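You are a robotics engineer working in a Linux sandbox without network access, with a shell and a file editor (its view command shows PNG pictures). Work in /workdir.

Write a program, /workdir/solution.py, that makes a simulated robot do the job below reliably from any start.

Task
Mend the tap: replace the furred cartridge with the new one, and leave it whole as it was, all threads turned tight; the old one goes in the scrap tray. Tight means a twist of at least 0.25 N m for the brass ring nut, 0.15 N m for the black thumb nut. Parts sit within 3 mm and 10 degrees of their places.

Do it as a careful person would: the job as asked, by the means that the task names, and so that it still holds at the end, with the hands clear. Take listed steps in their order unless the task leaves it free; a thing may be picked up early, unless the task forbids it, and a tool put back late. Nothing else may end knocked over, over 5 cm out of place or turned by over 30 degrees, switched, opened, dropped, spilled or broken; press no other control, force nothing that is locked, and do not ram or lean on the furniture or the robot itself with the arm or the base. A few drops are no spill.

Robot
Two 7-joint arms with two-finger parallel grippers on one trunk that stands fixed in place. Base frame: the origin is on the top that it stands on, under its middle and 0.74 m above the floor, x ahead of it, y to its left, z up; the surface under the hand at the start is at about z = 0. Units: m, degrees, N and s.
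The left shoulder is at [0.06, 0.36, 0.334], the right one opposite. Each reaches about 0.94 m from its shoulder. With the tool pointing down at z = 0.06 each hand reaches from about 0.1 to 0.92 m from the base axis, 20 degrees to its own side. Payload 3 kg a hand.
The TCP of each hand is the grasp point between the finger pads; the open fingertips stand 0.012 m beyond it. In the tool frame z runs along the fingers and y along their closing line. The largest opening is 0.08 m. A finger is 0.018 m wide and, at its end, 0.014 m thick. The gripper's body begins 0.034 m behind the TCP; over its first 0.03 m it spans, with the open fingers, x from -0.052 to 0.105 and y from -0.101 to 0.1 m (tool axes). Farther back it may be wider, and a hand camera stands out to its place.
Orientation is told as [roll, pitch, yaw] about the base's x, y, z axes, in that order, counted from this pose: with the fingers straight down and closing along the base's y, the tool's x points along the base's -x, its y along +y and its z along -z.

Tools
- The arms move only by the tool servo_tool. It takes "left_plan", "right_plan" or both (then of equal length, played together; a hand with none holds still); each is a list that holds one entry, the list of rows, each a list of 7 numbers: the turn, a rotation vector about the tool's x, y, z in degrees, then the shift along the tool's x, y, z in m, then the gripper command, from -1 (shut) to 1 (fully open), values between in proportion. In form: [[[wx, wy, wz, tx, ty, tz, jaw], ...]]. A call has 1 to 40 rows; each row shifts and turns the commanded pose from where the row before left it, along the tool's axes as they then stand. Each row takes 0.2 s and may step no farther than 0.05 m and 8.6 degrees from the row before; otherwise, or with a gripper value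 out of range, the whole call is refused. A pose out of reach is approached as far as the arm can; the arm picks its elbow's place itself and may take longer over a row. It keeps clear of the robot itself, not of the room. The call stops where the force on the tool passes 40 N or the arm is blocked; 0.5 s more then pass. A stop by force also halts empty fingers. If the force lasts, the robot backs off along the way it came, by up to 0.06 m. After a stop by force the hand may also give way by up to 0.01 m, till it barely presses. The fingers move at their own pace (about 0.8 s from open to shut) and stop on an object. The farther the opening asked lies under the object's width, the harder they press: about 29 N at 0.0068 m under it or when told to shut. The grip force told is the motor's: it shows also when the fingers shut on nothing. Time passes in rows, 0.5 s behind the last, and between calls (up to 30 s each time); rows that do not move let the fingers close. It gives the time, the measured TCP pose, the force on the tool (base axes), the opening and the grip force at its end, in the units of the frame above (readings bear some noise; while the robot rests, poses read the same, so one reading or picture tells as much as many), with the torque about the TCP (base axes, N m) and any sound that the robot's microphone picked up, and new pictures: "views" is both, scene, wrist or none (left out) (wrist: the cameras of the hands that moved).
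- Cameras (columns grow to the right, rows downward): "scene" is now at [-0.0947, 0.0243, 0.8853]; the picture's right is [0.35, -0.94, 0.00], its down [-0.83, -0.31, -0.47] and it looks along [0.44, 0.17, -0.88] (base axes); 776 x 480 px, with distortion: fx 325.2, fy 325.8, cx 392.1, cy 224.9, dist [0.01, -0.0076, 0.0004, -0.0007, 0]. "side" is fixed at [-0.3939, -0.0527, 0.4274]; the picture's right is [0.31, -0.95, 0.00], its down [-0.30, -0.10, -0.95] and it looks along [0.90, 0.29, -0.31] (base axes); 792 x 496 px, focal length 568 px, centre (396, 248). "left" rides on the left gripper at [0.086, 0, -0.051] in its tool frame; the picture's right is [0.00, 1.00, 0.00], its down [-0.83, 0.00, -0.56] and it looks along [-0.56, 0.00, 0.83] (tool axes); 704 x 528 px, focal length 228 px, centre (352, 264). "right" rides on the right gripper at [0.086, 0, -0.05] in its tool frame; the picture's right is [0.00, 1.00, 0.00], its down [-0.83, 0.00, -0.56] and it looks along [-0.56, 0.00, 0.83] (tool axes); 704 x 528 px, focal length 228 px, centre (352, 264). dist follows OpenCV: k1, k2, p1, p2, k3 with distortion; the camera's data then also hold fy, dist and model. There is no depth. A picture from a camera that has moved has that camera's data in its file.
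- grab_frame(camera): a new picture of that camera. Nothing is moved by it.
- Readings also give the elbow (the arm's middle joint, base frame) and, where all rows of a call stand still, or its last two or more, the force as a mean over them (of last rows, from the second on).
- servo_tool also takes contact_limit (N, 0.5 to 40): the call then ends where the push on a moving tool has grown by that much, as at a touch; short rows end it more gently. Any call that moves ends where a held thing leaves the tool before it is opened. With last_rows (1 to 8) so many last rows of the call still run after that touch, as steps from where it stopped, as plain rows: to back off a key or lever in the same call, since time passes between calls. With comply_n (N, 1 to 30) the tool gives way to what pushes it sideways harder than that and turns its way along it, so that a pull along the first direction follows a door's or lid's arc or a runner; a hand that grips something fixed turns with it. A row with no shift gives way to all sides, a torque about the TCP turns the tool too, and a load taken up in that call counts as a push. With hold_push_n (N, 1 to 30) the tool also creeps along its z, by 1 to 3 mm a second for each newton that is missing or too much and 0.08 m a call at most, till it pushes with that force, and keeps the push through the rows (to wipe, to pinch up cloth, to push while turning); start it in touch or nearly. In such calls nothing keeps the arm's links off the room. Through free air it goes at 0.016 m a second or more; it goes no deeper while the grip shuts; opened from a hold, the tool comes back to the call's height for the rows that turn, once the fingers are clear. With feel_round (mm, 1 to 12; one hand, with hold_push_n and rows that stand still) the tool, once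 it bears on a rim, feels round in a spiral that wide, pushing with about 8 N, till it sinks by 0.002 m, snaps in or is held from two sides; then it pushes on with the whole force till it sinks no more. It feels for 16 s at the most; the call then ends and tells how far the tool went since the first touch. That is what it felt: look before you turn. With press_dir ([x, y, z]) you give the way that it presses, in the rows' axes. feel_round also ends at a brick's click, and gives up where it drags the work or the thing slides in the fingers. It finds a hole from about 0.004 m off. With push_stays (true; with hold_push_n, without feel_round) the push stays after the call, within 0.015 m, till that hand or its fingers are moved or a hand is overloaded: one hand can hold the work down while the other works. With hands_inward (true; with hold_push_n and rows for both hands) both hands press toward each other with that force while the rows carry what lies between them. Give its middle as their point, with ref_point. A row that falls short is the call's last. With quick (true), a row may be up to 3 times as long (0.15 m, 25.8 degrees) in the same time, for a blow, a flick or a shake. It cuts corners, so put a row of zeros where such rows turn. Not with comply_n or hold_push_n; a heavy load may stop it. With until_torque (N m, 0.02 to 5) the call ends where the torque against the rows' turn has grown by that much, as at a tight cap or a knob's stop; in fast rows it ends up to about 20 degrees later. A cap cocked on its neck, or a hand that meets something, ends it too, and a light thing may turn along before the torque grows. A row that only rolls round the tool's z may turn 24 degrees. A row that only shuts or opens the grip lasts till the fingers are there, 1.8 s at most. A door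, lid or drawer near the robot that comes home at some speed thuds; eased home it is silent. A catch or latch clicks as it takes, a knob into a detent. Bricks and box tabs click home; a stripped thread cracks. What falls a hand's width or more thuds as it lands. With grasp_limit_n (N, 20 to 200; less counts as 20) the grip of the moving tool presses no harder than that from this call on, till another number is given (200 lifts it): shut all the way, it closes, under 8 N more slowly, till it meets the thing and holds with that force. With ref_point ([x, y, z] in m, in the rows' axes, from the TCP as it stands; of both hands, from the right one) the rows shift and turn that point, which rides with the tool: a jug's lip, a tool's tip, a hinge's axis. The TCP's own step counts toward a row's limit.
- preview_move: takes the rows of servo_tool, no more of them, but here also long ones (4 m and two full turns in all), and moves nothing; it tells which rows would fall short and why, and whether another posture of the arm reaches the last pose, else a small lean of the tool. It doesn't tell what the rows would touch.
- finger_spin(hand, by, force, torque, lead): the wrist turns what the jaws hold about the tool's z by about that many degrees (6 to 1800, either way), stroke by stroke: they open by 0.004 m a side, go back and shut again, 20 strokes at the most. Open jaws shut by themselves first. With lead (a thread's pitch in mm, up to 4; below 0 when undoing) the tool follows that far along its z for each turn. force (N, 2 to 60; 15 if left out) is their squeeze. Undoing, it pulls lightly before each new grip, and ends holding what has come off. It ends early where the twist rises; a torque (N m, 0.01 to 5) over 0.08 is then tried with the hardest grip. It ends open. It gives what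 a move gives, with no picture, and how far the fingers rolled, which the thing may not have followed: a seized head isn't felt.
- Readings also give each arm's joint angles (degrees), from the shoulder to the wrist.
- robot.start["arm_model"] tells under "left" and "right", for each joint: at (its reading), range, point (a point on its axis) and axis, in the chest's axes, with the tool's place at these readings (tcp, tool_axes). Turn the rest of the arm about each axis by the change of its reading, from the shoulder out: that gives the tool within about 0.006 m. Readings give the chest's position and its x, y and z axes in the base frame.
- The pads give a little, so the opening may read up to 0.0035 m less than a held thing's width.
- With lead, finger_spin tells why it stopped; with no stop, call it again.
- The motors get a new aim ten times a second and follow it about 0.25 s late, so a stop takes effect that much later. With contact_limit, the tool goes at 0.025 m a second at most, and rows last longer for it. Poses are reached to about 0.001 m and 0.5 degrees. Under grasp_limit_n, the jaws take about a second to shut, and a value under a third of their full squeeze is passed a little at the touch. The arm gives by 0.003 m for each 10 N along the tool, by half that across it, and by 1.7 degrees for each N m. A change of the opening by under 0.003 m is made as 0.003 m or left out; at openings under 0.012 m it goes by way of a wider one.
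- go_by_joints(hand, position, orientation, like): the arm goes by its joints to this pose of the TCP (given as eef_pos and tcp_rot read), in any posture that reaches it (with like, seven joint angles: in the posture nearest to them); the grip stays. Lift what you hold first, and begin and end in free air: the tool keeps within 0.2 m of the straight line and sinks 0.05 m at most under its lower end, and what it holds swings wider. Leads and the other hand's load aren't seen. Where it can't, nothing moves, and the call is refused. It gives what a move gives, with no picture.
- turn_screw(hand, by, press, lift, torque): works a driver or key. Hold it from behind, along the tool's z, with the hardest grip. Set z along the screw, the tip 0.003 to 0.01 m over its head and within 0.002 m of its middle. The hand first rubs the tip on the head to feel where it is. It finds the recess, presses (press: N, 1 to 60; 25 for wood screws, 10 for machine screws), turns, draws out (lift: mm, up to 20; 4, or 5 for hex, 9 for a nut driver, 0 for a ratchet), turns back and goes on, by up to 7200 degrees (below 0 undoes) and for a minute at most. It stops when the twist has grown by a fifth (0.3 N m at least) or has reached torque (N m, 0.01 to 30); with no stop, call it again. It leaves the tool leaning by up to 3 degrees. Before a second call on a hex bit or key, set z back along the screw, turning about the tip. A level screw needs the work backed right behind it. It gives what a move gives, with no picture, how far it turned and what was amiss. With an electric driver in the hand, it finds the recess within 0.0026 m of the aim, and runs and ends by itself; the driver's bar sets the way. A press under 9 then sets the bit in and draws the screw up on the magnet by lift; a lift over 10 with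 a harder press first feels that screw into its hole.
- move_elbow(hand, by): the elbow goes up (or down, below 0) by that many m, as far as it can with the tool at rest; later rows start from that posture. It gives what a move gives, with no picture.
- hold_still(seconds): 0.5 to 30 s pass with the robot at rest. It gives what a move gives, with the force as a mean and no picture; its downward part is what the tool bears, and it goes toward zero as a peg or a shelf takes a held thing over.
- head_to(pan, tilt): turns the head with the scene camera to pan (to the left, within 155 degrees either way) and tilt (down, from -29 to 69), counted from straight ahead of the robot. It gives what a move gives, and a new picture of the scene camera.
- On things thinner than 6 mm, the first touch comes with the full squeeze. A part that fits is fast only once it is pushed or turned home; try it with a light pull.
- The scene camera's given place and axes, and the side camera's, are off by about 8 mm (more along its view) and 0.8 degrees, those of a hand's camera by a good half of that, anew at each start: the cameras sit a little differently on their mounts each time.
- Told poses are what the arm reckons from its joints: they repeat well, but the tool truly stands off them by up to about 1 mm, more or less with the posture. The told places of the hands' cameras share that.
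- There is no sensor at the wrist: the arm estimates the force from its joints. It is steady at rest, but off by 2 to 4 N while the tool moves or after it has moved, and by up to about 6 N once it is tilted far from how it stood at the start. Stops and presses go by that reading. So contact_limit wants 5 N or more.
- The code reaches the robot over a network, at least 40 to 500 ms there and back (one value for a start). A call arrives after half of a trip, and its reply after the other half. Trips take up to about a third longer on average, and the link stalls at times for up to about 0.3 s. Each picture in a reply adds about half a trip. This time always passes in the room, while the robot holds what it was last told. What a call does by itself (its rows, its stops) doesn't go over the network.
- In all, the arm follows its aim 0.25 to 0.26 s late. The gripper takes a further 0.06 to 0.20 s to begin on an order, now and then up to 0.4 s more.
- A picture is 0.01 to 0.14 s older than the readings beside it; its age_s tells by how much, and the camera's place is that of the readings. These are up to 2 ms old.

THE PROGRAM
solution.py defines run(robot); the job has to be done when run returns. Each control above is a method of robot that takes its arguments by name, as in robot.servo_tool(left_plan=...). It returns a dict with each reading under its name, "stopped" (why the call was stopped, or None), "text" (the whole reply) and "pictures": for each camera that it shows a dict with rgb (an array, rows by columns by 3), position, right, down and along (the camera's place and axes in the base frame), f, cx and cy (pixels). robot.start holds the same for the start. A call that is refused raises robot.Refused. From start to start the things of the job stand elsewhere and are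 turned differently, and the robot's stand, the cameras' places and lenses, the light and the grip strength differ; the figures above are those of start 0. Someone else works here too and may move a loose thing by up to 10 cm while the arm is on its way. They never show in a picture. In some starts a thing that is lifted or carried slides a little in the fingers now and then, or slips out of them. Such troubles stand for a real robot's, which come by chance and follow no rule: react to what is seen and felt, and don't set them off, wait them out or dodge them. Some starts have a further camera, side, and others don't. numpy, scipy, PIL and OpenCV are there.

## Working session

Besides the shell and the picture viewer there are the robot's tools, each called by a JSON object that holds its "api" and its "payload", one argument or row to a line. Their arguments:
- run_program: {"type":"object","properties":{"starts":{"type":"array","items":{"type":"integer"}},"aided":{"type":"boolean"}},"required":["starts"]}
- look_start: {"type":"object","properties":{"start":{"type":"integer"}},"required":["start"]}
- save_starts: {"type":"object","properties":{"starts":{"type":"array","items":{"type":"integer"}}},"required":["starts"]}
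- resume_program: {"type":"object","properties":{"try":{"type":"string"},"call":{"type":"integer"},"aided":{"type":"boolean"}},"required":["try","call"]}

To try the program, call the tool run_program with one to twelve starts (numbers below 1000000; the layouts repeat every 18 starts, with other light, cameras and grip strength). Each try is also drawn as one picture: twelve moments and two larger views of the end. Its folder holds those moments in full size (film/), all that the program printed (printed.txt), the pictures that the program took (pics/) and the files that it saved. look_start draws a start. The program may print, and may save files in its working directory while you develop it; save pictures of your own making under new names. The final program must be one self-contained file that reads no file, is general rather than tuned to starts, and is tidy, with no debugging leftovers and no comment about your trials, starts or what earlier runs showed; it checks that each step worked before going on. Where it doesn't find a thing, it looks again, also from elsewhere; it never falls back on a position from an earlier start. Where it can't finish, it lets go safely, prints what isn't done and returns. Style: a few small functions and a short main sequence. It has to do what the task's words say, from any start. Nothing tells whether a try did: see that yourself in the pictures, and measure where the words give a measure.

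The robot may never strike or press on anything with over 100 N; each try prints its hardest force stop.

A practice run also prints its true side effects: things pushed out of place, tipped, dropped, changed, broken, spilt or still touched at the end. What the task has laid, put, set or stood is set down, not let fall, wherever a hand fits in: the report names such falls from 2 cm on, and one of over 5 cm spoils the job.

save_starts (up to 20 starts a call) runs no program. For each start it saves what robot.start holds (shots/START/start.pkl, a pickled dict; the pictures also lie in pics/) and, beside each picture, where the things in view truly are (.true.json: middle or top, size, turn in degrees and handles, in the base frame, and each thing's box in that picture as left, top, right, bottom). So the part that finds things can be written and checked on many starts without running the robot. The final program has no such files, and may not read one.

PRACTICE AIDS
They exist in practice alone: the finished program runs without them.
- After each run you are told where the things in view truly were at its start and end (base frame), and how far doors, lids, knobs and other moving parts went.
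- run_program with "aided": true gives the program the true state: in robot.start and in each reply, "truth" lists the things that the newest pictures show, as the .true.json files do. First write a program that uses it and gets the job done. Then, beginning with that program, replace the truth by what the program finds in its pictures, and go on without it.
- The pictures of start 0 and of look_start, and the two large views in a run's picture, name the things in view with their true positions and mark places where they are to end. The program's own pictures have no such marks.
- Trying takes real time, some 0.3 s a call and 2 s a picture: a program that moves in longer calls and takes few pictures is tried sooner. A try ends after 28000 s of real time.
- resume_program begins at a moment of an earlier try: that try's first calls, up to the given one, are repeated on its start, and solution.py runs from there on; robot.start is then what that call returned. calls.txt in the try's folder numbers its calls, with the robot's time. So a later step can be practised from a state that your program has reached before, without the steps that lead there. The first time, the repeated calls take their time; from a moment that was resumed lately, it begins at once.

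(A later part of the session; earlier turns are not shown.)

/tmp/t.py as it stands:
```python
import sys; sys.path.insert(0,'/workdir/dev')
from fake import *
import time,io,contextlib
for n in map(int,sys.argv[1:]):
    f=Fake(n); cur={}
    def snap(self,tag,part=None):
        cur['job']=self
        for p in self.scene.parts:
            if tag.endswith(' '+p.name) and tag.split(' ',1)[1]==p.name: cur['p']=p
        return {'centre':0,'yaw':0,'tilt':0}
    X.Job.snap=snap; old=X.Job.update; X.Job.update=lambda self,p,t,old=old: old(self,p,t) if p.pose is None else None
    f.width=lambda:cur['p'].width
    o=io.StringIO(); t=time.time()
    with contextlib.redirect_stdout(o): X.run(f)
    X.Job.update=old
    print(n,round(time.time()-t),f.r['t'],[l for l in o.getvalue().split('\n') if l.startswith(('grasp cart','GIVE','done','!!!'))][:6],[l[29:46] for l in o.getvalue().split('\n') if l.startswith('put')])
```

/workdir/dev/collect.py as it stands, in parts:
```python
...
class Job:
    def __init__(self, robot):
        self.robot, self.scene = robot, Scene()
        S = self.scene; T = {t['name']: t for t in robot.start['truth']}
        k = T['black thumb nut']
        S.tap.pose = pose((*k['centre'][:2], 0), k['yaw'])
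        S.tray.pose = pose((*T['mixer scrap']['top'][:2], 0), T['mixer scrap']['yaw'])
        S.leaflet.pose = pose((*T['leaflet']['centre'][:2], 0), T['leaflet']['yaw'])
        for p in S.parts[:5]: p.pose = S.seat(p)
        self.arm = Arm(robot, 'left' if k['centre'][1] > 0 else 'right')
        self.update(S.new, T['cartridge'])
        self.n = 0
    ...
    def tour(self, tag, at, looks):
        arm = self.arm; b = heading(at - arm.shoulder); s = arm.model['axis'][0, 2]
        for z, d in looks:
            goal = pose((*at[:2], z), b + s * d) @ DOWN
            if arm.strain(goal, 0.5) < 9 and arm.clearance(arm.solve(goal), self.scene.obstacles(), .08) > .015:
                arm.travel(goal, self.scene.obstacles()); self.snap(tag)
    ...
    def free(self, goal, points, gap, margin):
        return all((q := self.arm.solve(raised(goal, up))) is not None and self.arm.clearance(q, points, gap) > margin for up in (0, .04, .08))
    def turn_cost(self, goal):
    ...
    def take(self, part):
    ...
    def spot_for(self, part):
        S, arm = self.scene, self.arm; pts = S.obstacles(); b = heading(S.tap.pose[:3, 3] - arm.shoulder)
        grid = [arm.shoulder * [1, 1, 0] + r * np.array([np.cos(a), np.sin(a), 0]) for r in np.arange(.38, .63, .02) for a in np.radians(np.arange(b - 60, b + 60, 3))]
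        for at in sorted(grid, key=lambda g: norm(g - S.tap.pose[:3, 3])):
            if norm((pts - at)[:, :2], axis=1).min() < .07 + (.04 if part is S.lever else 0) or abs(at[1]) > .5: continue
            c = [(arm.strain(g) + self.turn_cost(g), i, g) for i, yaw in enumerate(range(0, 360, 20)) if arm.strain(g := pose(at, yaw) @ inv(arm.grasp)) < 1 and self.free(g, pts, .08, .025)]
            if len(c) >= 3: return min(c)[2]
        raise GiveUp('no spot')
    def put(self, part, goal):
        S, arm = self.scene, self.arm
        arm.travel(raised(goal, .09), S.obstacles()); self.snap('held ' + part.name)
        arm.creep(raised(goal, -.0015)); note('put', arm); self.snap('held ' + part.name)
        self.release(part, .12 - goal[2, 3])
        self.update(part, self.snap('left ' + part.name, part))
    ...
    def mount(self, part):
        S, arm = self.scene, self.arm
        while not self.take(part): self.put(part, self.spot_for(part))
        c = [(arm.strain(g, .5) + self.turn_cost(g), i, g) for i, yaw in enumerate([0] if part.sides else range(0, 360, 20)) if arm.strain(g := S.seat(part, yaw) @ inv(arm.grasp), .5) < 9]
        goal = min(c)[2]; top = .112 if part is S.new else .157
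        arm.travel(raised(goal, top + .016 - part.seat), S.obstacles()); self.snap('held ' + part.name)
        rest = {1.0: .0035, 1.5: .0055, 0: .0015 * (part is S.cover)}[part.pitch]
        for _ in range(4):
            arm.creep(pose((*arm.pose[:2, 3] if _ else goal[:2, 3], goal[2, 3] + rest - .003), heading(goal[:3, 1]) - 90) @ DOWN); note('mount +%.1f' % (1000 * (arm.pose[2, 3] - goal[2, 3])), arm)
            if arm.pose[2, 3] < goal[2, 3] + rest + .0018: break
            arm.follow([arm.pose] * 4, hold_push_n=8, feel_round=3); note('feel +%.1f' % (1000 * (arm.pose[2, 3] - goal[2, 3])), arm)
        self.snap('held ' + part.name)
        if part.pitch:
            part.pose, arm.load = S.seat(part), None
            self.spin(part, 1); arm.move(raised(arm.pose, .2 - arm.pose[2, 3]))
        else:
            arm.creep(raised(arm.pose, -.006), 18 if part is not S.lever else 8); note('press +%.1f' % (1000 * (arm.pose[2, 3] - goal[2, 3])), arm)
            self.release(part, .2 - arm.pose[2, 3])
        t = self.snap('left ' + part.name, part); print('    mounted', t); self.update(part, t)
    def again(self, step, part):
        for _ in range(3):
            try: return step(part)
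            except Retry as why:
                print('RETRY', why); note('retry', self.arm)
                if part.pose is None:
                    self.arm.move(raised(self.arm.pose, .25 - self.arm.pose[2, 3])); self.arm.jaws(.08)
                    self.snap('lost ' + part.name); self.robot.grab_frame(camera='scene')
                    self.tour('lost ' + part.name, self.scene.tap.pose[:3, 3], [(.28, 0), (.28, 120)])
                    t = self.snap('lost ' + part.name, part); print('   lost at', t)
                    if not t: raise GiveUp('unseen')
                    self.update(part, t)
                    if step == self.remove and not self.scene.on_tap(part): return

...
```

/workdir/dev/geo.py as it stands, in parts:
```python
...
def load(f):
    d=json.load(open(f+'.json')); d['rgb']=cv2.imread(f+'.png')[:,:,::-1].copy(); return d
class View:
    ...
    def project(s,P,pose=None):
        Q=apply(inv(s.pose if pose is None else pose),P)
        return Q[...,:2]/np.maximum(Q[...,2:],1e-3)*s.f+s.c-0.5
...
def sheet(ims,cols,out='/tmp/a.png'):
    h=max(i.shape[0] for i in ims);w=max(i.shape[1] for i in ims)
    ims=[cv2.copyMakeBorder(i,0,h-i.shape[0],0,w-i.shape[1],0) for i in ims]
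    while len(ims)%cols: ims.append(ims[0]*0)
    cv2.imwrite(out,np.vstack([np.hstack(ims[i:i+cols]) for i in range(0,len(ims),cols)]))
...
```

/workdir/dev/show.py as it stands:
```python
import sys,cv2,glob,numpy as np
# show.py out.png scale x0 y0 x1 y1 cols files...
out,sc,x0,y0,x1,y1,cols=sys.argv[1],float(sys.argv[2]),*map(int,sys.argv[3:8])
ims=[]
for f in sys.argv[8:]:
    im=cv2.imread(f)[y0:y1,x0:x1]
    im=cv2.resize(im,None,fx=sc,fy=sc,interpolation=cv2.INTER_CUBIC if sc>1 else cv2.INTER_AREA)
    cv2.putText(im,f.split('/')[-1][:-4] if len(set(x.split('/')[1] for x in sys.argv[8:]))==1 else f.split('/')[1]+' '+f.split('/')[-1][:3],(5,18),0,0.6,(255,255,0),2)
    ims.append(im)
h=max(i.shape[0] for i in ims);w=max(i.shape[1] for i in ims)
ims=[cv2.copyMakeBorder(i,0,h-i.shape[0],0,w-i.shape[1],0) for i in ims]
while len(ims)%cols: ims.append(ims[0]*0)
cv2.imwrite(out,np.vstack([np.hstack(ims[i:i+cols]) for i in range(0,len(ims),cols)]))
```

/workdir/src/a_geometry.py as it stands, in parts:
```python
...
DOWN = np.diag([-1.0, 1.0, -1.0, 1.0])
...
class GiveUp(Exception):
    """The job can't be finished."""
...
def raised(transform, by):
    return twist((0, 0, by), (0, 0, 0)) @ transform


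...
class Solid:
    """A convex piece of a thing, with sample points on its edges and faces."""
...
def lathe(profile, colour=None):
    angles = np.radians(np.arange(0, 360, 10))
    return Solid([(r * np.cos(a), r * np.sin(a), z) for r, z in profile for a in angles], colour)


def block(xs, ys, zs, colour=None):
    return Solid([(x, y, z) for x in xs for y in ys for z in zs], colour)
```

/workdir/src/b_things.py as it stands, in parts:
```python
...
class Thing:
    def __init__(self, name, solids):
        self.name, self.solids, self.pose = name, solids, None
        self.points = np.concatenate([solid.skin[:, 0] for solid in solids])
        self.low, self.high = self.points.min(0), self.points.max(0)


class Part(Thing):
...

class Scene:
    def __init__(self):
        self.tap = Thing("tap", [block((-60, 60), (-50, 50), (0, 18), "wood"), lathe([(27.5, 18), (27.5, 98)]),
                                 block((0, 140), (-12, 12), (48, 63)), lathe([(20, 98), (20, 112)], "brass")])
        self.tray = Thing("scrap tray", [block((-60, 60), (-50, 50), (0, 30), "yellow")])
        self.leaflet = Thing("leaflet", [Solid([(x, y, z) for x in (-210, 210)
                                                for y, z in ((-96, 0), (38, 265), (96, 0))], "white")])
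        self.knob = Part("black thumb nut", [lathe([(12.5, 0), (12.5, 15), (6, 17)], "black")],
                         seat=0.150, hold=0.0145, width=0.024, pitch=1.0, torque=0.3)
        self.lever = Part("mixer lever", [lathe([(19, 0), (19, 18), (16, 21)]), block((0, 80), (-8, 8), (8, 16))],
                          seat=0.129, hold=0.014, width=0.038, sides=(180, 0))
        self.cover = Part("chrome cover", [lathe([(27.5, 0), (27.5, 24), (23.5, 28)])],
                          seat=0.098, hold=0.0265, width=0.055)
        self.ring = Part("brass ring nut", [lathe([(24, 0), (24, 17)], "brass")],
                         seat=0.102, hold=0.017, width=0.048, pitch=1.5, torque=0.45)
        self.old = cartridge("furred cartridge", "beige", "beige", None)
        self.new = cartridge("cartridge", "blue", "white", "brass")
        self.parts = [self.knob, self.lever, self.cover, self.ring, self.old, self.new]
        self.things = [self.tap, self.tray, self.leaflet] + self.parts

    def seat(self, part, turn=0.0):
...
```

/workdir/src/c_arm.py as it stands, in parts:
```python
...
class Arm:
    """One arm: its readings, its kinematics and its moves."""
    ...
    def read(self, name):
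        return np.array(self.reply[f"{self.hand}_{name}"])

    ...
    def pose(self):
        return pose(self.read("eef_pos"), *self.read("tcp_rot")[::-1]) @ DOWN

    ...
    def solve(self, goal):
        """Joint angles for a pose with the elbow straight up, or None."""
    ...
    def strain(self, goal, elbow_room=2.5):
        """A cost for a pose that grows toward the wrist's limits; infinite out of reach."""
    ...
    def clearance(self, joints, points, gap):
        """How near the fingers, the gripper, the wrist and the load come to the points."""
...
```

```bash
cd /workdir; sed -i 's/pose((\*arm.pose\[:2, 3\] if _ else goal\[:2, 3\], goal/pose((*(arm.pose if _ else goal)[:2, 3], goal/' dev/collect.py; cat src/a_geometry.py src/b_things.py src/c_arm.py dev/collect.py > solution.py; (python3 /tmp/t.py 0 1 2 3 4 5 6 7 8 > /tmp/o1 2>&1 &  python3 /tmp/t.py 9 10 11 12 13 14 15 16 17 > /tmp/o2 2>&1; wait); cat /tmp/o1 /tmp/o2 | cut -c1-330
```

```text
0 23 623.6000000000023 ['grasp cartridge 90 0 0.24', 'done'] ['[516.6 418.1  16.', '[638.7 403.1  12.', '[425.1 466.3  25.', '[308.   -3.7  21.', '[184.   71.   65.']
1 18 660.5000000000091 ['grasp cartridge 180 0 1.9', 'done'] ['[535.6 295.5  16.', '[551.9 449.2  12.', '[599.8 372.   25.', '[456.4 498.6  21.', '[184.   71.   65.']
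2 24 635.2000000000046 ['grasp cartridge 90 0 0.51', 'done'] ['[459.1 389.7  16.', '[579.9 344.2  12.', '[361.7  39.5  25.', '[425.  466.4  21.', '[184.   71.   65.']
3 23 651.0000000000075 ['grasp cartridge 90 30 7.21', 'grasp cartridge 90 15 5.76', 'grasp cartridge 90 0 0.05', 'done'] ['[305.5 -19.2  16.', '[176.    1.9  12.', '[308.3  74.   25.', '[ 596.8 -301.4   ', '[ 495.  -382.    ', '[ 428.1 -118.9   ', '[385.8 -64.3  61.']
4 16 629.6000000000039 ['grasp cartridge 90 -15 7.32', 'grasp cartridge 90 0 0.07', 'done'] ['[440.  368.4  16.', '[556.1 423.2  12.', '[449.4 451.8  25.', '[307.8  -3.7  21.', '[184.   71.   65.', '[655.3 435.8  61.']
5 10 414.6999999999876 ['GIVE UP no grasp for cartridge'] ['[439.8 368.4  16.', '[579.6 344.3  12.', '[449.2 451.8  25.', '[307.7  -3.6  21.', '[184.   71.   65.']
6 20 610.8000000000006 ['grasp cartridge 90 0 0.08', 'done'] ['[223.2  70.1  16.', '[80.3 59.5 12.5] ', '[ 542.4 -228.7   ', '[ 616.7 -299.3   ', '[ 495.  -382.    ']
7 14 620.600000000002 ['grasp cartridge 90 15 6.68', 'grasp cartridge 90 0 0.05', 'done'] ['[439.9 368.4  16.', '[558.3 318.8  12.', '[449.3 451.8  25.', '[556.  423.3  21.', '[184.   71.   65.', '[654.5 279.3  61.']
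8 22 615.7000000000014 ['grasp cartridge 90 15 6.43', 'grasp cartridge 90 0 0.02', 'done'] ['[156.8   7.4  16.', '[261.5  97.5  12.', '[ 568.  -250.1   ', '[ 415.  -494.9   ', '[ 495.  -382.    ', '[ 470.  -200.8   ']
9 18 635.4000000000049 ['grasp cartridge 180 0 1.8', 'done'] ['[429.9 447.2  16.', '[599.8 343.7  12.', '[532.3 445.6  25.', '[674.5 276.7  21.', '[184.   71.   65.']
10 12 391.5999999999886 ['GIVE UP no grasp for cartridge'] ['[276.4 -23.7  16.', '[156.7   7.3  12.', '[285.   86.4  25.', '[ 596.9 -301.2   ', '[ 495.  -382.    ']
11 25 593.8999999999972 ['grasp cartridge 180 0 1.98', 'done'] ['[424.8 466.4  16.', '[659.8 373.3  12.', '[307.7  -3.6  25.', '[605.  488.5  21.', '[184.   71.   65.']
12 18 638.500000000005 ['grasp cartridge 90 15 6.44', 'grasp cartridge 90 0 0.03', 'done'] ['[439.9 368.4  16.', '[570.9 263.2  12.', '[519.8 346.1  25.', '[449.3 451.8  21.', '[184.   71.   65.', '[463.3 138.9  61.']
13 21 635.0000000000049 ['grasp cartridge 90 48 8.17', 'grasp cartridge 90 0 0.09', 'done'] ['[265.9 -40.4  16.', '[162.2  26.9  12.', '[329.1  13.3  25.', '[237.6 107.6  21.', '[ 495.  -382.    ', '[ 415.2 -494.8   ']
14 20 607.9 ['grasp cartridge 90 0 0.76', 'done'] ['[418.7 485.4  16.', '[575.8 425.8  12.', '[307.7  -3.6  25.', '[679.8 373.7  21.', '[184.   71.   65.']
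15 17 640.7000000000056 ['!!! limit [ 6.53749656e+01 -3.14310017e+01  0.00000000e+00  1.73041888e+02', '!!! limit [ 6.63434478e+01 -3.15144292e+01  0.00000000e+00  1.73101005e+02', '!!! limit [ 6.72512609e+01 -3.15926409e+01  0.00000000e+00  1.73156426e+02', '!!! limit [ 6.80943505e+01 -3.16652856e+01  0.00000000e+00  1.73207902
16 20 653.6000000000081 ['grasp cartridge 90 15 6.75', '!!! limit [ 19.45829216 -30.83048786   0.         173.16926284   5.26582792', '!!! limit [ 18.74972633 -31.1452398    0.         173.44650279   5.70401484', '!!! limit [ 18.02402142 -31.46760699   0.         173.73044946   6.15280023', '!!! limit [ 17.28287244 -31.79683685 
17 20 588.7999999999963 ['grasp cartridge 90 0 0.33', 'done'] ['[483.9 135.1  16.', '[439.6 373.7  12.', '[396.6  46.7  25.', '[293.4 -12.8  21.', '[148.   35.   65.']
```

```bash
cd /workdir; python3 - <<'E'
import sys; sys.path.insert(0,'dev')
from geo import *
ims=[]
for s in (0,13):
    v=View(load(f'shots/{s}/pics/000_scene')); print(v.pose[:3,3])
    xs,ys=np.meshgrid(np.arange(-.25,.95,.002),np.arange(.8,-.8,-.002))
    P=np.dstack([xs,ys,0*xs]); uv=v.project(P).astype(np.float32)
    im=cv2.remap(v.pic['rgb'][:,:,::-1],uv,None,cv2.INTER_LINEAR)
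    for x in np.arange(-.2,.95,.1):
        for y in np.arange(-.7,.8,.1): cv2.circle(im,(int(round((x+.25)/.002)),int(round((.8-y)/.002))),2,(255,255,0) if abs(x)>.01 and abs(y)>.01 else (0,255,0),-1)
    ims.append(im)
sheet(ims,2)
E
python3 dev/show.py /tmp/b.png 0.8 0 0 792 496 2 shots/{5,13}/pics/000_side.png
```

```text
[-0.0947  0.0243  0.8853]
[-0.1001 -0.0308  0.8834]
```

View /tmp/a.png

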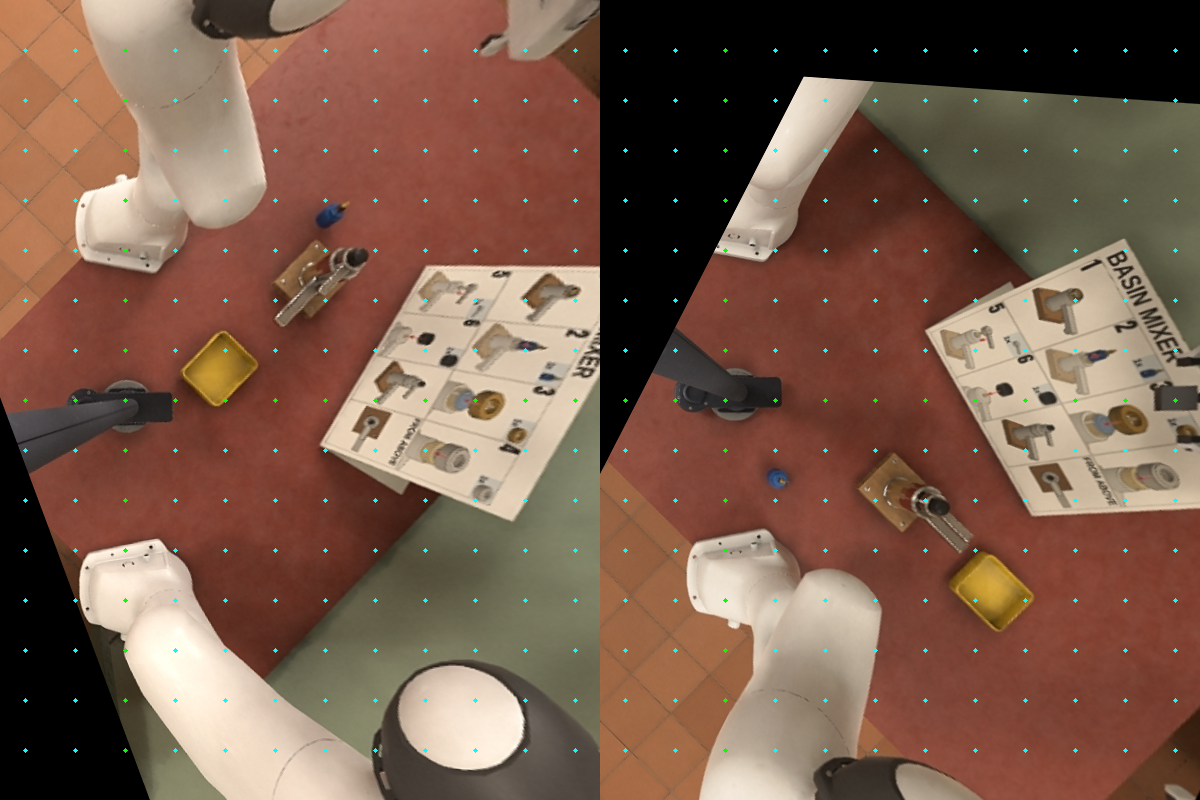

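View /tmp/b.png

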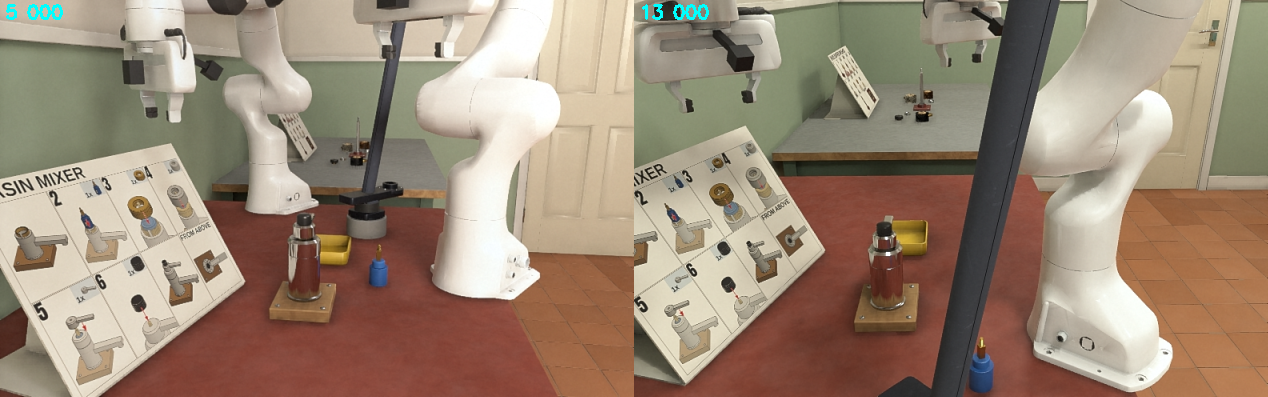

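```bash
cd /workdir; python3 - <<'E'
s=open('src/b_things.py').read()
s=s.replace('''        self.things = [self.tap, self.tray, self.leaflet] + self.parts
''','''        self.things = [self.tap, self.tray, self.leaflet] + self.parts + self.robot_bodies(shoulders)

    @staticmethod
    def robot_bodies(shoulders):
        mast = Thing("mast", [block((-100, 85), (-45, 45), (0, 130)),
                              Solid([(x - 0.17 * z, y, z) for x in (-15, 45) for y in (-25, 25) for z in (100, 700)])])
        mast.pose = pose()
        bases = [Thing("base", [lathe([(85, 0), (65, 250)]), lathe([(120, 265), (120, 400)])]) for _ in shoulders]
        for base, shoulder in zip(bases, shoulders):
            base.pose = pose((*shoulder[:2], 0))
        return [mast] + bases
''').replace('''class Scene:
    def __init__(self):''','''class Scene:
    def __init__(self, shoulders):''')
s=s.replace('''        self.low, self.high = self.points.min(0), self.points.max(0)
''','''        self.low, self.high = self.points.min(0), self.points.max(0)
        self.points = self.points[np.unique(np.round(self.points / 0.007), axis=0, return_index=True)[1]]
''')
open('src/b_things.py','w').write(s)
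s=open('dev/collect.py').read()
s=s.replace("robot, Scene()","robot, Scene([Arm(robot, h).shoulder for h in ('left', 'right')])")
s=s.replace("(q := self.arm.solve(raised(goal, up))) is not None and self.arm.clearance(q, points, gap) > margin for up in (0, .04, .08)","self.arm.strain(raised(goal, up), 2) < 9 and self.arm.clearance(self.arm.solve(raised(goal, up)), points, gap) > (margin if up < .05 else max(margin, .016)) for up in (0, .04, .08, .12)")
s=s.replace("arm.strain(goal, 0.5) < 9 and arm.clear","arm.strain(raised(goal, .2 - z), 2) < 9 and arm.clear")
s=s.replace("if len(c) >= 3","if len(c) >= 2").replace("self.free(g, pts, .08, .025)","self.free(g, pts, .08, .018)")
open('dev/collect.py','w').write(s)
E
cat src/a_geometry.py src/b_things.py src/c_arm.py dev/collect.py > solution.py; (python3 /tmp/t.py 0 1 2 3 4 6 7 8 > /tmp/o1 2>&1 &  python3 /tmp/t.py 9 11 12 13 14 15 16 17 > /tmp/o2 2>&1; wait); cat /tmp/o1 /tmp/o2 | cut -c1-260
```

```text
Still running in the background as job /tmp/bash_jobs.1000/e65a58b0f6e6 (pid 3394).
```

```bash
cd /workdir; kill -- -$(cat /tmp/bash_jobs.1000/e65a58b0f6e6/pid); cat /tmp/o1 /tmp/o2 | cut -c1-260; python3 - <<'E'
s=open('/workdir/dev/collect.py').read()
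s=s.replace("        while not self.take(part): self.put(part, self.spot_for(part))\n","""        for _ in range(3):
            if self.take(part): break
            self.put(part, self.spot_for(part))
        else: raise GiveUp('relays')
""")
s=s.replace("            if len(c) >= 2: return","""            if part.sides: c = [x for x in c if self.free(x[2] @ arm.grasp @ pose((0, 0, part.hold), part.sides[0]) @ DOWN, pts, .08, .018) and arm.strain(x[2] @ arm.grasp @ pose((0, 0, part.hold), part.sides[0]) @ DOWN) < 1]
            if len(c) >= 2: return""")
open('/workdir/dev/collect.py','w').write(s)
E
cat src/a_geometry.py src/b_things.py src/c_arm.py dev/collect.py > solution.py; (timeout 400 python3 -u /tmp/t.py 0 1 2 3 4 6 7 8 > /tmp/o1 2>&1 &  timeout 400 python3 -u /tmp/t.py 9 11 12 13 14 15 16 17 > /tmp/o2 2>&1; wait); cat /tmp/o1 /tmp/o2 | cut -c1-230
```

```text
0 16 467.2999999999858 ['grasp cartridge 90 -15 5.82', 'grasp cartridge 90 0 0.15', 'done'] ['[520.2 370.1  16.', '[456.7 498.5  12.', '[344.7  24.2  25.', '[600.  343.6  21.', '[184.   71.   65.', '[439.2 388.2  61.']
1 11 442.2999999999867 ['grasp cartridge 180 0 1.9', 'done'] ['[515.8 298.1  16.', '[555.9 423.3  12.', '[590.6 259.5  25.', '[437.5 492.   21.', '[184.   71.   65.']
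2 13 471.0999999999853 ['grasp cartridge 90 0 0.51', 'done'] ['[440.1 368.3  16.', '[378.1  55.8  12.', '[540.  345.4  25.', '[449.5 451.7  21.', '[184.   71.   65.']
3 16 509.799999999984 ['grasp cartridge 90 30 7.21', 'grasp cartridge 90 15 5.76', 'grasp cartridge 270 0 5.45', 'done'] ['[293.8 -35.5  16.', '[223.2  70.1  12.', '[360.6  14.2  25.', '[ 542.4 -228.7   ', '[ 495.  -382.    ', '[ 428.1 -118.9   ', '[ 428.1 -11
4 14 476.79999999998523 ['grasp cartridge 90 -15 7.32', 'grasp cartridge 90 0 0.11', 'done'] ['[459.9 347.9  16.', '[424.9 466.4  12.', '[538.4 320.4  25.', '[516.4 418.1  21.', '[184.   71.   65.', '[296.5  12.9  61.']
6 17 518.9999999999845 ['grasp cartridge 270 48 11.17', 'grasp cartridge 270 48 10.35', 'grasp cartridge 90 -15 7.98', 'grasp cartridge 90 0 0.12', 'done'] ['[ 542.4 -228.7   ', '[237.4  42.7  12.', '[ 596.8 -301.4   ', '[ 415.3 -494.8   ', '[ 495.  -382.    '
7 11 467.4999999999857 ['grasp cartridge 90 40 7.16', 'grasp cartridge 90 0 0.14', 'done'] ['[459.8 347.9  16.', '[575.2 290.   12.', '[433.9 427.7  25.', '[538.6 395.7  21.', '[184.   71.   65.', '[520.8 494.5  61.']
8 14 461.69999999998595 ['grasp cartridge 90 15 6.43', 'grasp cartridge 90 0 0.07', 'done'] ['[ 542.3 -228.9   ', '[237.3  42.6  12.', '[ 596.6 -301.6   ', '[ 415.  -494.9   ', '[ 495.  -382.    ', '[ 479.4 -171.4   ']
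0 14 467.2999999999858 ['grasp cartridge 90 -15 5.82', 'grasp cartridge 90 0 0.15', 'done'] ['[520.2 370.1  16.', '[456.7 498.5  12.', '[344.7  24.2  25.', '[600.  343.6  21.', '[184.   71.   65.', '[439.2 388.2  61.']
1 9 442.2999999999867 ['grasp cartridge 180 0 1.9', 'done'] ['[515.8 298.1  16.', '[555.9 423.3  12.', '[590.6 259.5  25.', '[437.5 492.   21.', '[184.   71.   65.']
2 12 471.0999999999853 ['grasp cartridge 90 0 0.51', 'done'] ['[440.1 368.3  16.', '[378.1  55.8  12.', '[540.  345.4  25.', '[449.5 451.7  21.', '[184.   71.   65.']
3 13 486.6999999999849 ['grasp cartridge 90 30 7.21', 'grasp cartridge 90 0 0.25', 'done'] ['[293.8 -35.5  16.', '[223.2  70.1  12.', '[360.6  14.2  25.', '[ 542.4 -228.7   ', '[ 495.  -382.    ', '[ 444.8 -107.9   ']
4 11 476.79999999998523 ['grasp cartridge 90 -15 7.32', 'grasp cartridge 90 0 0.11', 'done'] ['[459.9 347.9  16.', '[424.9 466.4  12.', '[538.4 320.4  25.', '[516.4 418.1  21.', '[184.   71.   65.', '[296.5  12.9  61.']
6 14 459.39999999998605 ['grasp cartridge 270 48 11.17', 'grasp cartridge 90 0 0.92', 'done'] ['[ 542.4 -228.7   ', '[237.4  42.7  12.', '[ 596.8 -301.4   ', '[ 415.3 -494.8   ', '[ 495.  -382.    ', '[153.9  90.3  61.']
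7 11 467.4999999999857 ['grasp cartridge 90 40 7.16', 'grasp cartridge 90 0 0.14', 'done'] ['[459.8 347.9  16.', '[575.2 290.   12.', '[433.9 427.7  25.', '[538.6 395.7  21.', '[184.   71.   65.', '[520.8 494.5  61.']
8 13 462.8999999999859 ['grasp cartridge 90 15 6.43', 'grasp cartridge 90 0 0.1', 'done'] ['[ 542.3 -228.9   ', '[237.3  42.6  12.', '[ 596.6 -301.6   ', '[ 415.  -494.9   ', '[ 495.  -382.    ', '[ 479.4 -171.4   ']
9 11 456.39999999998594 ['grasp cartridge 180 0 1.8', 'done'] ['[434.  427.7  16.', '[598.3 315.5  12.', '[536.2 420.7  25.', '[669.3 244.6  21.', '[184.   71.   65.']
11 12 472.0999999999853 ['grasp cartridge 180 0 1.98', 'done'] ['[531.6 270.6  16.', '[639.8 372.8  12.', '[429.8 447.2  25.', '[307.7  -3.6  21.', '[184.   71.   65.']
12 12 480.3999999999851 ['grasp cartridge 90 15 6.44', 'grasp cartridge 90 0 0.05', 'done'] ['[459.8 347.9  16.', '[570.9 263.2  12.', '[433.9 427.7  25.', '[539.9 370.6  21.', '[184.   71.   65.', '[363.1  99.   61.']
13 9 280.69999999999396 ['GIVE UP no grasp for cartridge'] ['[294.  -35.4  16.', '[223.4  70.2  12.', '[360.8  14.3  25.', '[ 415.2 -494.8   ', '[ 495.  -382.    ']
14 13 441.59999999998684 ['grasp cartridge 90 0 0.76', 'done'] ['[536.1 420.7  16.', '[658.3 404.7  12.', '[314.3  25.8  25.', '[418.7 485.4  21.', '[184.   71.   65.']
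15 14 470.3999999999856 ['grasp cartridge 180 -30 8.5', 'grasp cartridge 90 0 0.81', 'done'] ['[293.7 -35.5  16.', '[223.   70.   12.', '[ 507.4 -186.2   ', '[ 573.2 -276.6   ', '[ 495.  -382.    ', '[ 415.3 -494.8   ']
16 13 452.89999999998633 ['grasp cartridge 0 30 8.12', 'grasp cartridge 90 0 1.31', 'done'] ['[454.  290.9  16.', '[475.9 418.8  12.', '[536.5 301.9  25.', '[417.1 490.3  21.', '[148.   35.   65.', '[578.1 405.7  61.']
17 10 425.7999999999876 ['grasp cartridge 90 0 0.33', 'done'] ['[441.5 103.2  16.', '[439.6 373.7  12.', '[486.5 188.2  25.', '[365.8  43.9  21.', '[148.   35.   65.']
```

{"api": "run_program", "payload": {
  "starts": [0,1,2,3,4,6,7,8,12,14,15,17],
  "aided": true
}}

```text
start 0: the program ran to its end; ended at 911 s after 402 calls; force stops 0; side effects: none; picture: runs/015_start0/film.png
truly, at the start (base frame, m): cartridge middle [0.409, 0.372, 0.04], turned 160.0 degrees; mixer lever middle [0.353, 0.226, 0.139], turned -135.0 degrees; chrome cover middle [0.375, 0.247, 0.112], turned -135.0 degrees; black thumb nut middle [0.375, 0.247, 0.158], turned -135.0 degrees; mixer scrap top [0.184, 0.071, 0.004], turned -135.0 degrees; leaflet middle [0.581, 0.045, 0.133], turned -122.0 degrees
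truly, at the end (base frame, m): cartridge middle [0.374, 0.248, 0.118], turned -134.0 degrees; mixer lever middle [0.42, 0.525, 0.011], turned 174.0 degrees; chrome cover middle [0.375, 0.247, 0.112], turned -155.0 degrees; black thumb nut middle [0.519, 0.37, 0.009], turned 19.0 degrees; furred cartridge middle [0.184, 0.072, 0.044], turned -155.0 degrees; mixer scrap top [0.184, 0.071, 0.004], turned -135.0 degrees; leaflet middle [0.581, 0.045, 0.133], turned -122.0 degrees; scrap tray middle [0.184, 0.071, 0.015], turned -135.0 degrees
  14. ] y -20 F [0.4, -1.0, -0.7] gap 0.0637 q [-29  24   6 149 -17   8 -27]  []
grip mixer lever       t 880 [456.7 498.9  14.1] y -20 F [0.0, -0.8, 0.2] gap 0.0374 q [-29  24   6 149 -17   8 -26]  []
lifted                 t 884 [456.6 498.6 121.2] y -20 F [-0.3, -0.4, -1.7] gap 0.0374 q [-36   3  17 153  -2  24 -38]  []
RETRY the mixer lever slipped out
retry                  t 888 [455.3 444.  214.1] y  -8 F [0.4, 1.0, -0.6] gap 0.0 q [-32 -15  21 154   8  40 -25] ng left the tool; the commanded pose is now the measured one ['heard: thud']
   lost at {'name': 'mixer lever', 'centre': [0.42, 0.525, 0.011], 'size': [0.099, 0.038, 0.021], 'yaw': 174.0, 'tilt': 180, 'foot_top_z': [0.0, 0.021]}
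GIVE UP mixer lever tilted {'name': 'mixer lever', 'centre': [0.42, 0.525, 0.011], 'size': [0.099, 0.038, 0.021], 'yaw': 174.0, 'tilt': 180, 'foot_top_z': [0.0, 0.021]}
end                    t 910 [374.1 247.5 279.7] y-140 F [-0.5, -0.5, 0.5] gap 0.08 q [  14  -36    6  160    4   55 -124]  []
............................................................................................................................................................................................................................................................................................................................................................................................................................................................................................................................................................................................................................................................................................................................................................................................................................................................................................................................................................................................................................................................................................................................................................................................................................................................................................................................................................................................................................................................................................................................................................

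start 1: the program ran to its end; ended at 278 s after 109 calls; force stops 0; side effects: none; picture: runs/015_start1/film.png
truly, at the start (base frame, m): cartridge middle [0.425, 0.401, 0.04], turned 69.0 degrees; mixer lever middle [0.353, 0.226, 0.139], turned -135.0 degrees; chrome cover middle [0.375, 0.247, 0.112], turned -135.0 degrees; black thumb nut middle [0.375, 0.247, 0.158], turned -135.0 degrees; mixer scrap top [0.184, 0.071, 0.004], turned -135.0 degrees; leaflet middle [0.588, 0.072, 0.133], turned -152.0 degrees
truly, at the end (base frame, m): cartridge middle [0.425, 0.401, 0.04], turned 69.0 degrees; mixer lever middle [0.349, 0.144, 0.015], turned 27.0 degrees; chrome cover middle [0.375, 0.247, 0.112], turned -135.0 degrees; black thumb nut middle [0.515, 0.299, 0.009], turned 121.0 degrees; furred cartridge middle [0.374, 0.248, 0.117], turned -135.0 degrees; mixer scrap top [0.177, 0.064, 0.004], turned -137.0 degrees; leaflet middle [0.588, 0.072, 0.133], turned -152.0 degrees; scrap tray middle [0.177, 0.064, 0.015], turned -137.0 degrees
3.4] y  45 F [-1.3, 0.6, 0.5] gap 0.06 q [-50 -58  83 161  73  62  16]  []
grip mixer lever       t 252 [374.  247.2 142.9] y  45 F [-4.7, 2.5, 0.4] gap 0.0375 q [-50 -59  84 162  73  63  16]  []
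lifted                 t 254 [374.1 246.9 186. ] y  45 F [-0.9, 1.0, -4.3] gap 0.0375 q [-46 -62  74 161  66  68  19]  []
RETRY the mixer lever slipped out
retry                  t 257 [374.  247.2 210.8] y  45 F [-1.1, 1.5, -1.6] gap 0.0 q [-44 -64  69 160  62  72  20] ng left the tool; the commanded pose is now the measured one ['heard: thud']
   lost at {'name': 'mixer lever', 'centre': [0.349, 0.144, 0.015], 'size': [0.099, 0.038, 0.021], 'yaw': 27.0, 'tilt': 90, 'foot_top_z': [-0.011, 0.041]}
GIVE UP mixer lever tilted {'name': 'mixer lever', 'centre': [0.349, 0.144, 0.015], 'size': [0.099, 0.038, 0.021], 'yaw': 27.0, 'tilt': 90, 'foot_top_z': [-0.011, 0.041]}
end                    t 277 [374.8 246.9 280. ] y-140 F [-1.0, 0.7, -0.6] gap 0.0798 q [ -11  -41   31  159   23   59 -138]  []
............................................................................................................................................................................................................................................................................................................................................................................................................................................................................................................................................................................................................................................................................................................................................................................................................................................................................................................................................................................................................................................................................................................................................................................................................................................................................................................................................................................................................................................................................................................................................................

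start 2: the program ran to its end; ended at 241 s after 94 calls; force stops 0; side effects: mixer lever is still touched; picture: runs/015_start2/film.png
truly, at the start (base frame, m): cartridge middle [0.474, 0.271, 0.04], turned 94.0 degrees; mixer lever middle [0.353, 0.226, 0.139], turned -135.0 degrees; chrome cover middle [0.375, 0.247, 0.112], turned -135.0 degrees; black thumb nut middle [0.375, 0.247, 0.158], turned -135.0 degrees; mixer scrap top [0.184, 0.071, 0.004], turned -135.0 degrees; leaflet middle [0.607, -0.009, 0.133], turned -132.0 degrees
truly, at the end (base frame, m): cartridge middle [0.474, 0.271, 0.04], turned 94.0 degrees; mixer lever middle [0.395, 0.12, 0.21], turned 71.0 degrees; chrome cover middle [0.375, 0.247, 0.112], turned -135.0 degrees; black thumb nut middle [0.44, 0.37, 0.009], turned 99.0 degrees; furred cartridge middle [0.374, 0.248, 0.117], turned -135.0 degrees; mixer scrap top [0.184, 0.071, 0.004], turned -135.0 degrees; leaflet middle [0.607, -0.009, 0.133], turned -132.0 degrees; scrap tray middle [0.184, 0.071, 0.015], turned -135.0 degrees
off its thread and is still held ['fingers rolled: -360.0']
     ([0.375, 0.247, 0.167], -55.0, 0)
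MOVED black thumb nut [0.375 0.247 0.15 ] [0.375 0.247 0.159]
lifted                 t 179 [375.3 247.3 203.5] y 125 F [0.9, -2.0, -2.4] gap 0.0232 q [-33 -42  59 162  46  54 112]  []
put                    t 203 [440.6 369.8  14.6] y -80 F [1.7, -2.0, -0.8] gap 0.0232 q [-10  21   4 156 -18   4 -68] ose now lies on the row's line, as far along as the tool got []
down                   t 226 [375.3 246.8 142.6] y  45 F [0.5, -2.2, 0.3] gap 0.0602 q [-29 -22  58 166  38  31  39]  []
grip mixer lever       t 229 [375.2 246.8 142.8] y  45 F [0.7, -1.5, -0.1] gap 0.0375 q [-29 -22  58 166  38  31  39]  []
lifted                 t 231 [374.3 247.3 186.5] y  45 F [0.6, -0.5, -2.8] gap 0.0375 q [-24 -32  51 165  38  43  38]  []
GIVE UP the hand was held up on its way (None)
end                    t 240 [385.4  91.2 213.6] y-109 F [0.2, -1.6, -1.9] gap 0.0373 q [  2 -13  39 150  12  42 -78]  []
............................................................................................................................................................................................................................................................................................................................................................................................................................................................................................................................................................................................................................................................................................................................................................................................................................................................................................................................................................................................................................................................................................................................................................................................................................................................................................................................................................................................................................................................................................................................................................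

start 3: the program ran to its end; ended at 316 s after 146 calls; force stops 0; side effects: mixer dome is still touched; picture: runs/015_start3/film.png
truly, at the start (base frame, m): cartridge middle [0.423, -0.129, 0.04], turned -19.0 degrees; mixer lever middle [0.34, -0.212, 0.139], turned -45.0 degrees; chrome cover middle [0.318, -0.191, 0.112], turned -45.0 degrees; black thumb nut middle [0.318, -0.191, 0.158], turned -45.0 degrees; mixer scrap top [0.495, -0.382, 0.004], turned -45.0 degrees; leaflet middle [0.632, -0.051, 0.133], turned -52.0 degrees; scrap tray middle [0.495, -0.382, 0.015], turned -45.0 degrees
truly, at the end (base frame, m): cartridge middle [0.423, -0.129, 0.04], turned -19.0 degrees; mixer lever middle [0.254, 0.07, 0.011], turned 0.0 degrees; brass ring nut middle [0.318, -0.191, 0.11], turned -45.0 degrees; chrome cover middle [0.347, -0.113, 0.223], turned -85.0 degrees; black thumb nut middle [0.294, -0.036, 0.009], turned -160.0 degrees; furred cartridge middle [0.317, -0.192, 0.117], turned -45.0 degrees; mixer scrap top [0.495, -0.382, 0.004], turned -45.0 degrees; leaflet middle [0.632, -0.051, 0.133], turned -52.0 degrees; scrap tray middle [0.495, -0.382, 0.015], turned -45.0 degrees
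7 [ 318.5 -190.8  142.5] y 135 F [0.8, 2.6, 0.6] gap 0.0375 q [  32  -18    2  172    1   26 -102]  []
lifted                 t 229 [ 317.3 -191.2  185.8] y 135 F [-1.1, -0.4, -0.9] gap 0.0375 q [  32  -28    2  171    1   37 -102]  []
put                    t 242 [223.5  70.3  13.2] y-180 F [0.2, -0.4, 0.5] gap 0.0375 q [ 59  27   7 142 -18  12 -98] ose now lies on the row's line, as far along as the tool got []
down                   t 301 [ 317.9 -191.4  123.7] y 135 F [-0.8, -0.3, 0.5] gap 0.0776 q [   7  -15   33  172   21   23 -116]  []
grip chrome cover      t 306 [ 319.3 -190.7  125.3] y 135 F [-0.7, -0.1, 1.3] gap 0.0547 q [   8  -15   32  172   22   23 -117]  []
lifted                 t 309 [ 317.9 -190.7  199.4] y 135 F [-1.3, -0.1, -0.5] gap 0.0547 q [  10  -33   28  170   23   42 -118]  ['heard: pop']
GIVE UP the hand was held up on its way (None)
end                    t 316 [ 347.7 -113.2  235.8] y  95 F [-0.8, -0.1, -0.3] gap 0.0547 q [  0 -28  43 156  25  48 -73]  []
.........................................................................................................................................................................................................................................................................................................................................................................................................................................................................................................................................................................................................................................................................................................................................................................................................................................................................................................................................................................................................................................................................................................................................................................................................................................................................................................................................................................................................................................................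...................................................................................................

start 4: the program ran to its end; ended at 1536 s after 617 calls; force stops 0; side effects: none; picture: runs/015_start4/film.png
truly, at the start (base frame, m): cartridge middle [0.353, 0.143, 0.04], turned 32.0 degrees; mixer lever middle [0.353, 0.226, 0.139], turned -135.0 degrees; chrome cover middle [0.375, 0.247, 0.112], turned -135.0 degrees; black thumb nut middle [0.375, 0.247, 0.158], turned -135.0 degrees; mixer scrap top [0.184, 0.071, 0.004], turned -135.0 degrees; leaflet middle [0.616, 0.125, 0.133], turned -128.0 degrees
truly, at the end (base frame, m): cartridge middle [0.374, 0.248, 0.117], turned -136.0 degrees; mixer lever middle [0.353, 0.226, 0.139], turned -136.0 degrees; chrome cover middle [0.375, 0.247, 0.112], turned 145.0 degrees; black thumb nut middle [0.375, 0.247, 0.158], turned 76.0 degrees; furred cartridge middle [0.184, 0.073, 0.044], turned -155.0 degrees; mixer scrap top [0.184, 0.071, 0.004], turned -135.0 degrees; leaflet middle [0.616, 0.125, 0.133], turned -128.0 degrees; scrap tray middle [0.184, 0.071, 0.015], turned -135.0 degrees
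ine, as far along as the tool got []
spin                   t1409 [376.4 246.4 166.5] y 165 F [2.2, 1.8, 1.0] gap 0.0384 q [ -92   62  101  161  -70   67 -128]  ['fingers rolled: 120.0']
     ([0.375, 0.247, 0.161], -35.0, 0)
spin                   t1442 [374.8 247.4 166.9] y 124 F [1.0, 1.4, 1.1] gap 0.0384 q [ -92   68  100  161  -73   72 -167]  ['fingers rolled: 400.0']
     ([0.375, 0.247, 0.16], -75.0, 0)
spin                   t1481 [374.9 247.6 165.4] y -96 F [2.1, 1.1, -0.1] gap 0.0384 q [-96  49 105 162 -62  56 -33]  ['fingers rolled: 400.0']
     ([0.375, 0.247, 0.159], -114.0, 0)
spin                   t1511 [375.1 247.3 165.1] y 167 F [1.3, 0.8, 0.7] gap 0.0381 q [ -92   63  101  161  -71   68 -125] the twist at the wrist rose to the torque asked for ['fingers rolled: 277.0']
     ([0.375, 0.247, 0.158], 76.0, 0)
    mounted {'name': 'black thumb nut', 'centre': [0.375, 0.247, 0.158], 'size': [0.025, 0.025, 0.017], 'yaw': 76.0, 'tilt': 0, 'foot_top_z': [0.15, 0.167]}
done
.........................................................................................................................................................................................................................................................................................................................................................................................................................................................................................................................................................................................................................................................................................................................................................................................................................................................................................................................................................................................................................................................................................................................................................................................................................................................................................................................................................................................................................................................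...................................................................................................

start 6: the program ran to its end; ended at 234 s after 83 calls; force stops 0; side effects: mixer lever is still touched; picture: runs/015_start6/film.png
truly, at the start (base frame, m): cartridge middle [0.166, -0.071, 0.04], turned 124.0 degrees; mixer lever middle [0.34, -0.212, 0.139], turned -45.0 degrees; chrome cover middle [0.318, -0.191, 0.112], turned -45.0 degrees; black thumb nut middle [0.318, -0.191, 0.158], turned -45.0 degrees; mixer scrap top [0.495, -0.382, 0.004], turned -45.0 degrees; leaflet middle [0.582, -0.022, 0.133], turned -26.0 degrees; scrap tray middle [0.495, -0.382, 0.015], turned -45.0 degrees
truly, at the end (base frame, m): cartridge middle [0.166, -0.071, 0.04], turned 124.0 degrees; mixer lever middle [0.508, -0.235, 0.229], turned -53.0 degrees; chrome cover middle [0.318, -0.191, 0.112], turned -45.0 degrees; black thumb nut middle [0.268, 0.051, 0.009], turned -161.0 degrees; furred cartridge middle [0.317, -0.192, 0.117], turned -45.0 degrees; mixer scrap top [0.495, -0.382, 0.004], turned -45.0 degrees; leaflet middle [0.582, -0.022, 0.133], turned -26.0 degrees; scrap tray middle [0.495, -0.382, 0.015], turned -45.0 degrees
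 40 -197] it has come off its thread and is still held ['fingers rolled: -400.0']
     ([0.318, -0.191, 0.167], 76.0, 1)
MOVED black thumb nut [ 0.318 -0.191  0.15 ] [ 0.318 -0.191  0.158]
lifted                 t 154 [ 317.8 -191.5  202.7] y-104 F [-0.2, -2.0, -1.4] gap 0.0228 q [  72  -40  -46  168  -38   50 -196]  []
put                    t 184 [268.1  51.7  13.9] y  20 F [-0.7, -1.1, -0.3] gap 0.0228 q [ 61  26   2 142  -6  11  48]  []
down                   t 218 [ 317.9 -191.6  143.3] y 135 F [0.4, -0.4, -3.2] gap 0.06 q [ 56 -20 -30 172 -22  28 -87]  []
grip mixer lever       t 225 [ 317.9 -191.1  143.2] y 135 F [-1.2, -1.1, -3.0] gap 0.0372 q [ 56 -20 -30 172 -22  27 -87]  []
lifted                 t 227 [ 317.5 -191.7  186.4] y 135 F [-2.2, 0.3, -2.3] gap 0.0372 q [ 55 -31 -27 171 -22  39 -87]  []
GIVE UP the hand was held up on its way (None)
end                    t 233 [ 489.3 -210.5  232.7] y 126 F [-1.2, -1.0, -2.2] gap 0.0372 q [  57  -10  -38  144   -9   44 -101]  []
.........................................................................................................................................................................................................................................................................................................................................................................................................................................................................................................................................................................................................................................................................................................................................................................................................................................................................................................................................................................................................................................................................................................................................................................................................................................................................................................................................................................................................................................................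...................................................................................................

start 7: the program ran to its end; ended at 1140 s after 483 calls; force stops 0; side effects: none; picture: runs/015_start7/film.png
truly, at the start (base frame, m): cartridge middle [0.304, 0.49, 0.04], turned 7.0 degrees; mixer lever middle [0.353, 0.226, 0.139], turned -135.0 degrees; chrome cover middle [0.375, 0.247, 0.112], turned -135.0 degrees; black thumb nut middle [0.375, 0.247, 0.158], turned -135.0 degrees; mixer scrap top [0.184, 0.071, 0.004], turned -135.0 degrees; leaflet middle [0.558, 0.044, 0.133], turned -153.0 degrees
truly, at the end (base frame, m): cartridge middle [0.374, 0.248, 0.117], turned -136.0 degrees; mixer lever middle [0.353, 0.226, 0.139], turned -136.0 degrees; chrome cover middle [0.375, 0.247, 0.112], turned -115.0 degrees; black thumb nut middle [0.375, 0.247, 0.158], turned 90.0 degrees; furred cartridge middle [0.183, 0.072, 0.044], turned -155.0 degrees; mixer scrap top [0.184, 0.071, 0.004], turned -135.0 degrees; leaflet middle [0.558, 0.044, 0.133], turned -153.0 degrees; scrap tray middle [0.184, 0.071, 0.015], turned -135.0 degrees
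 line, as far along as the tool got []
spin                   t1016 [374.7 247.6 167. ] y 165 F [0.4, -0.6, 0.1] gap 0.0375 q [ -92   64  101  161  -71   69 -128]  ['fingers rolled: 120.0']
     ([0.375, 0.247, 0.161], -15.0, 0)
spin                   t1048 [375.1 247.6 166.4] y 125 F [-0.3, -0.7, 0.0] gap 0.0375 q [ -92   69  100  161  -73   72 -167]  ['fingers rolled: 400.0']
     ([0.375, 0.247, 0.16], -55.0, 0)
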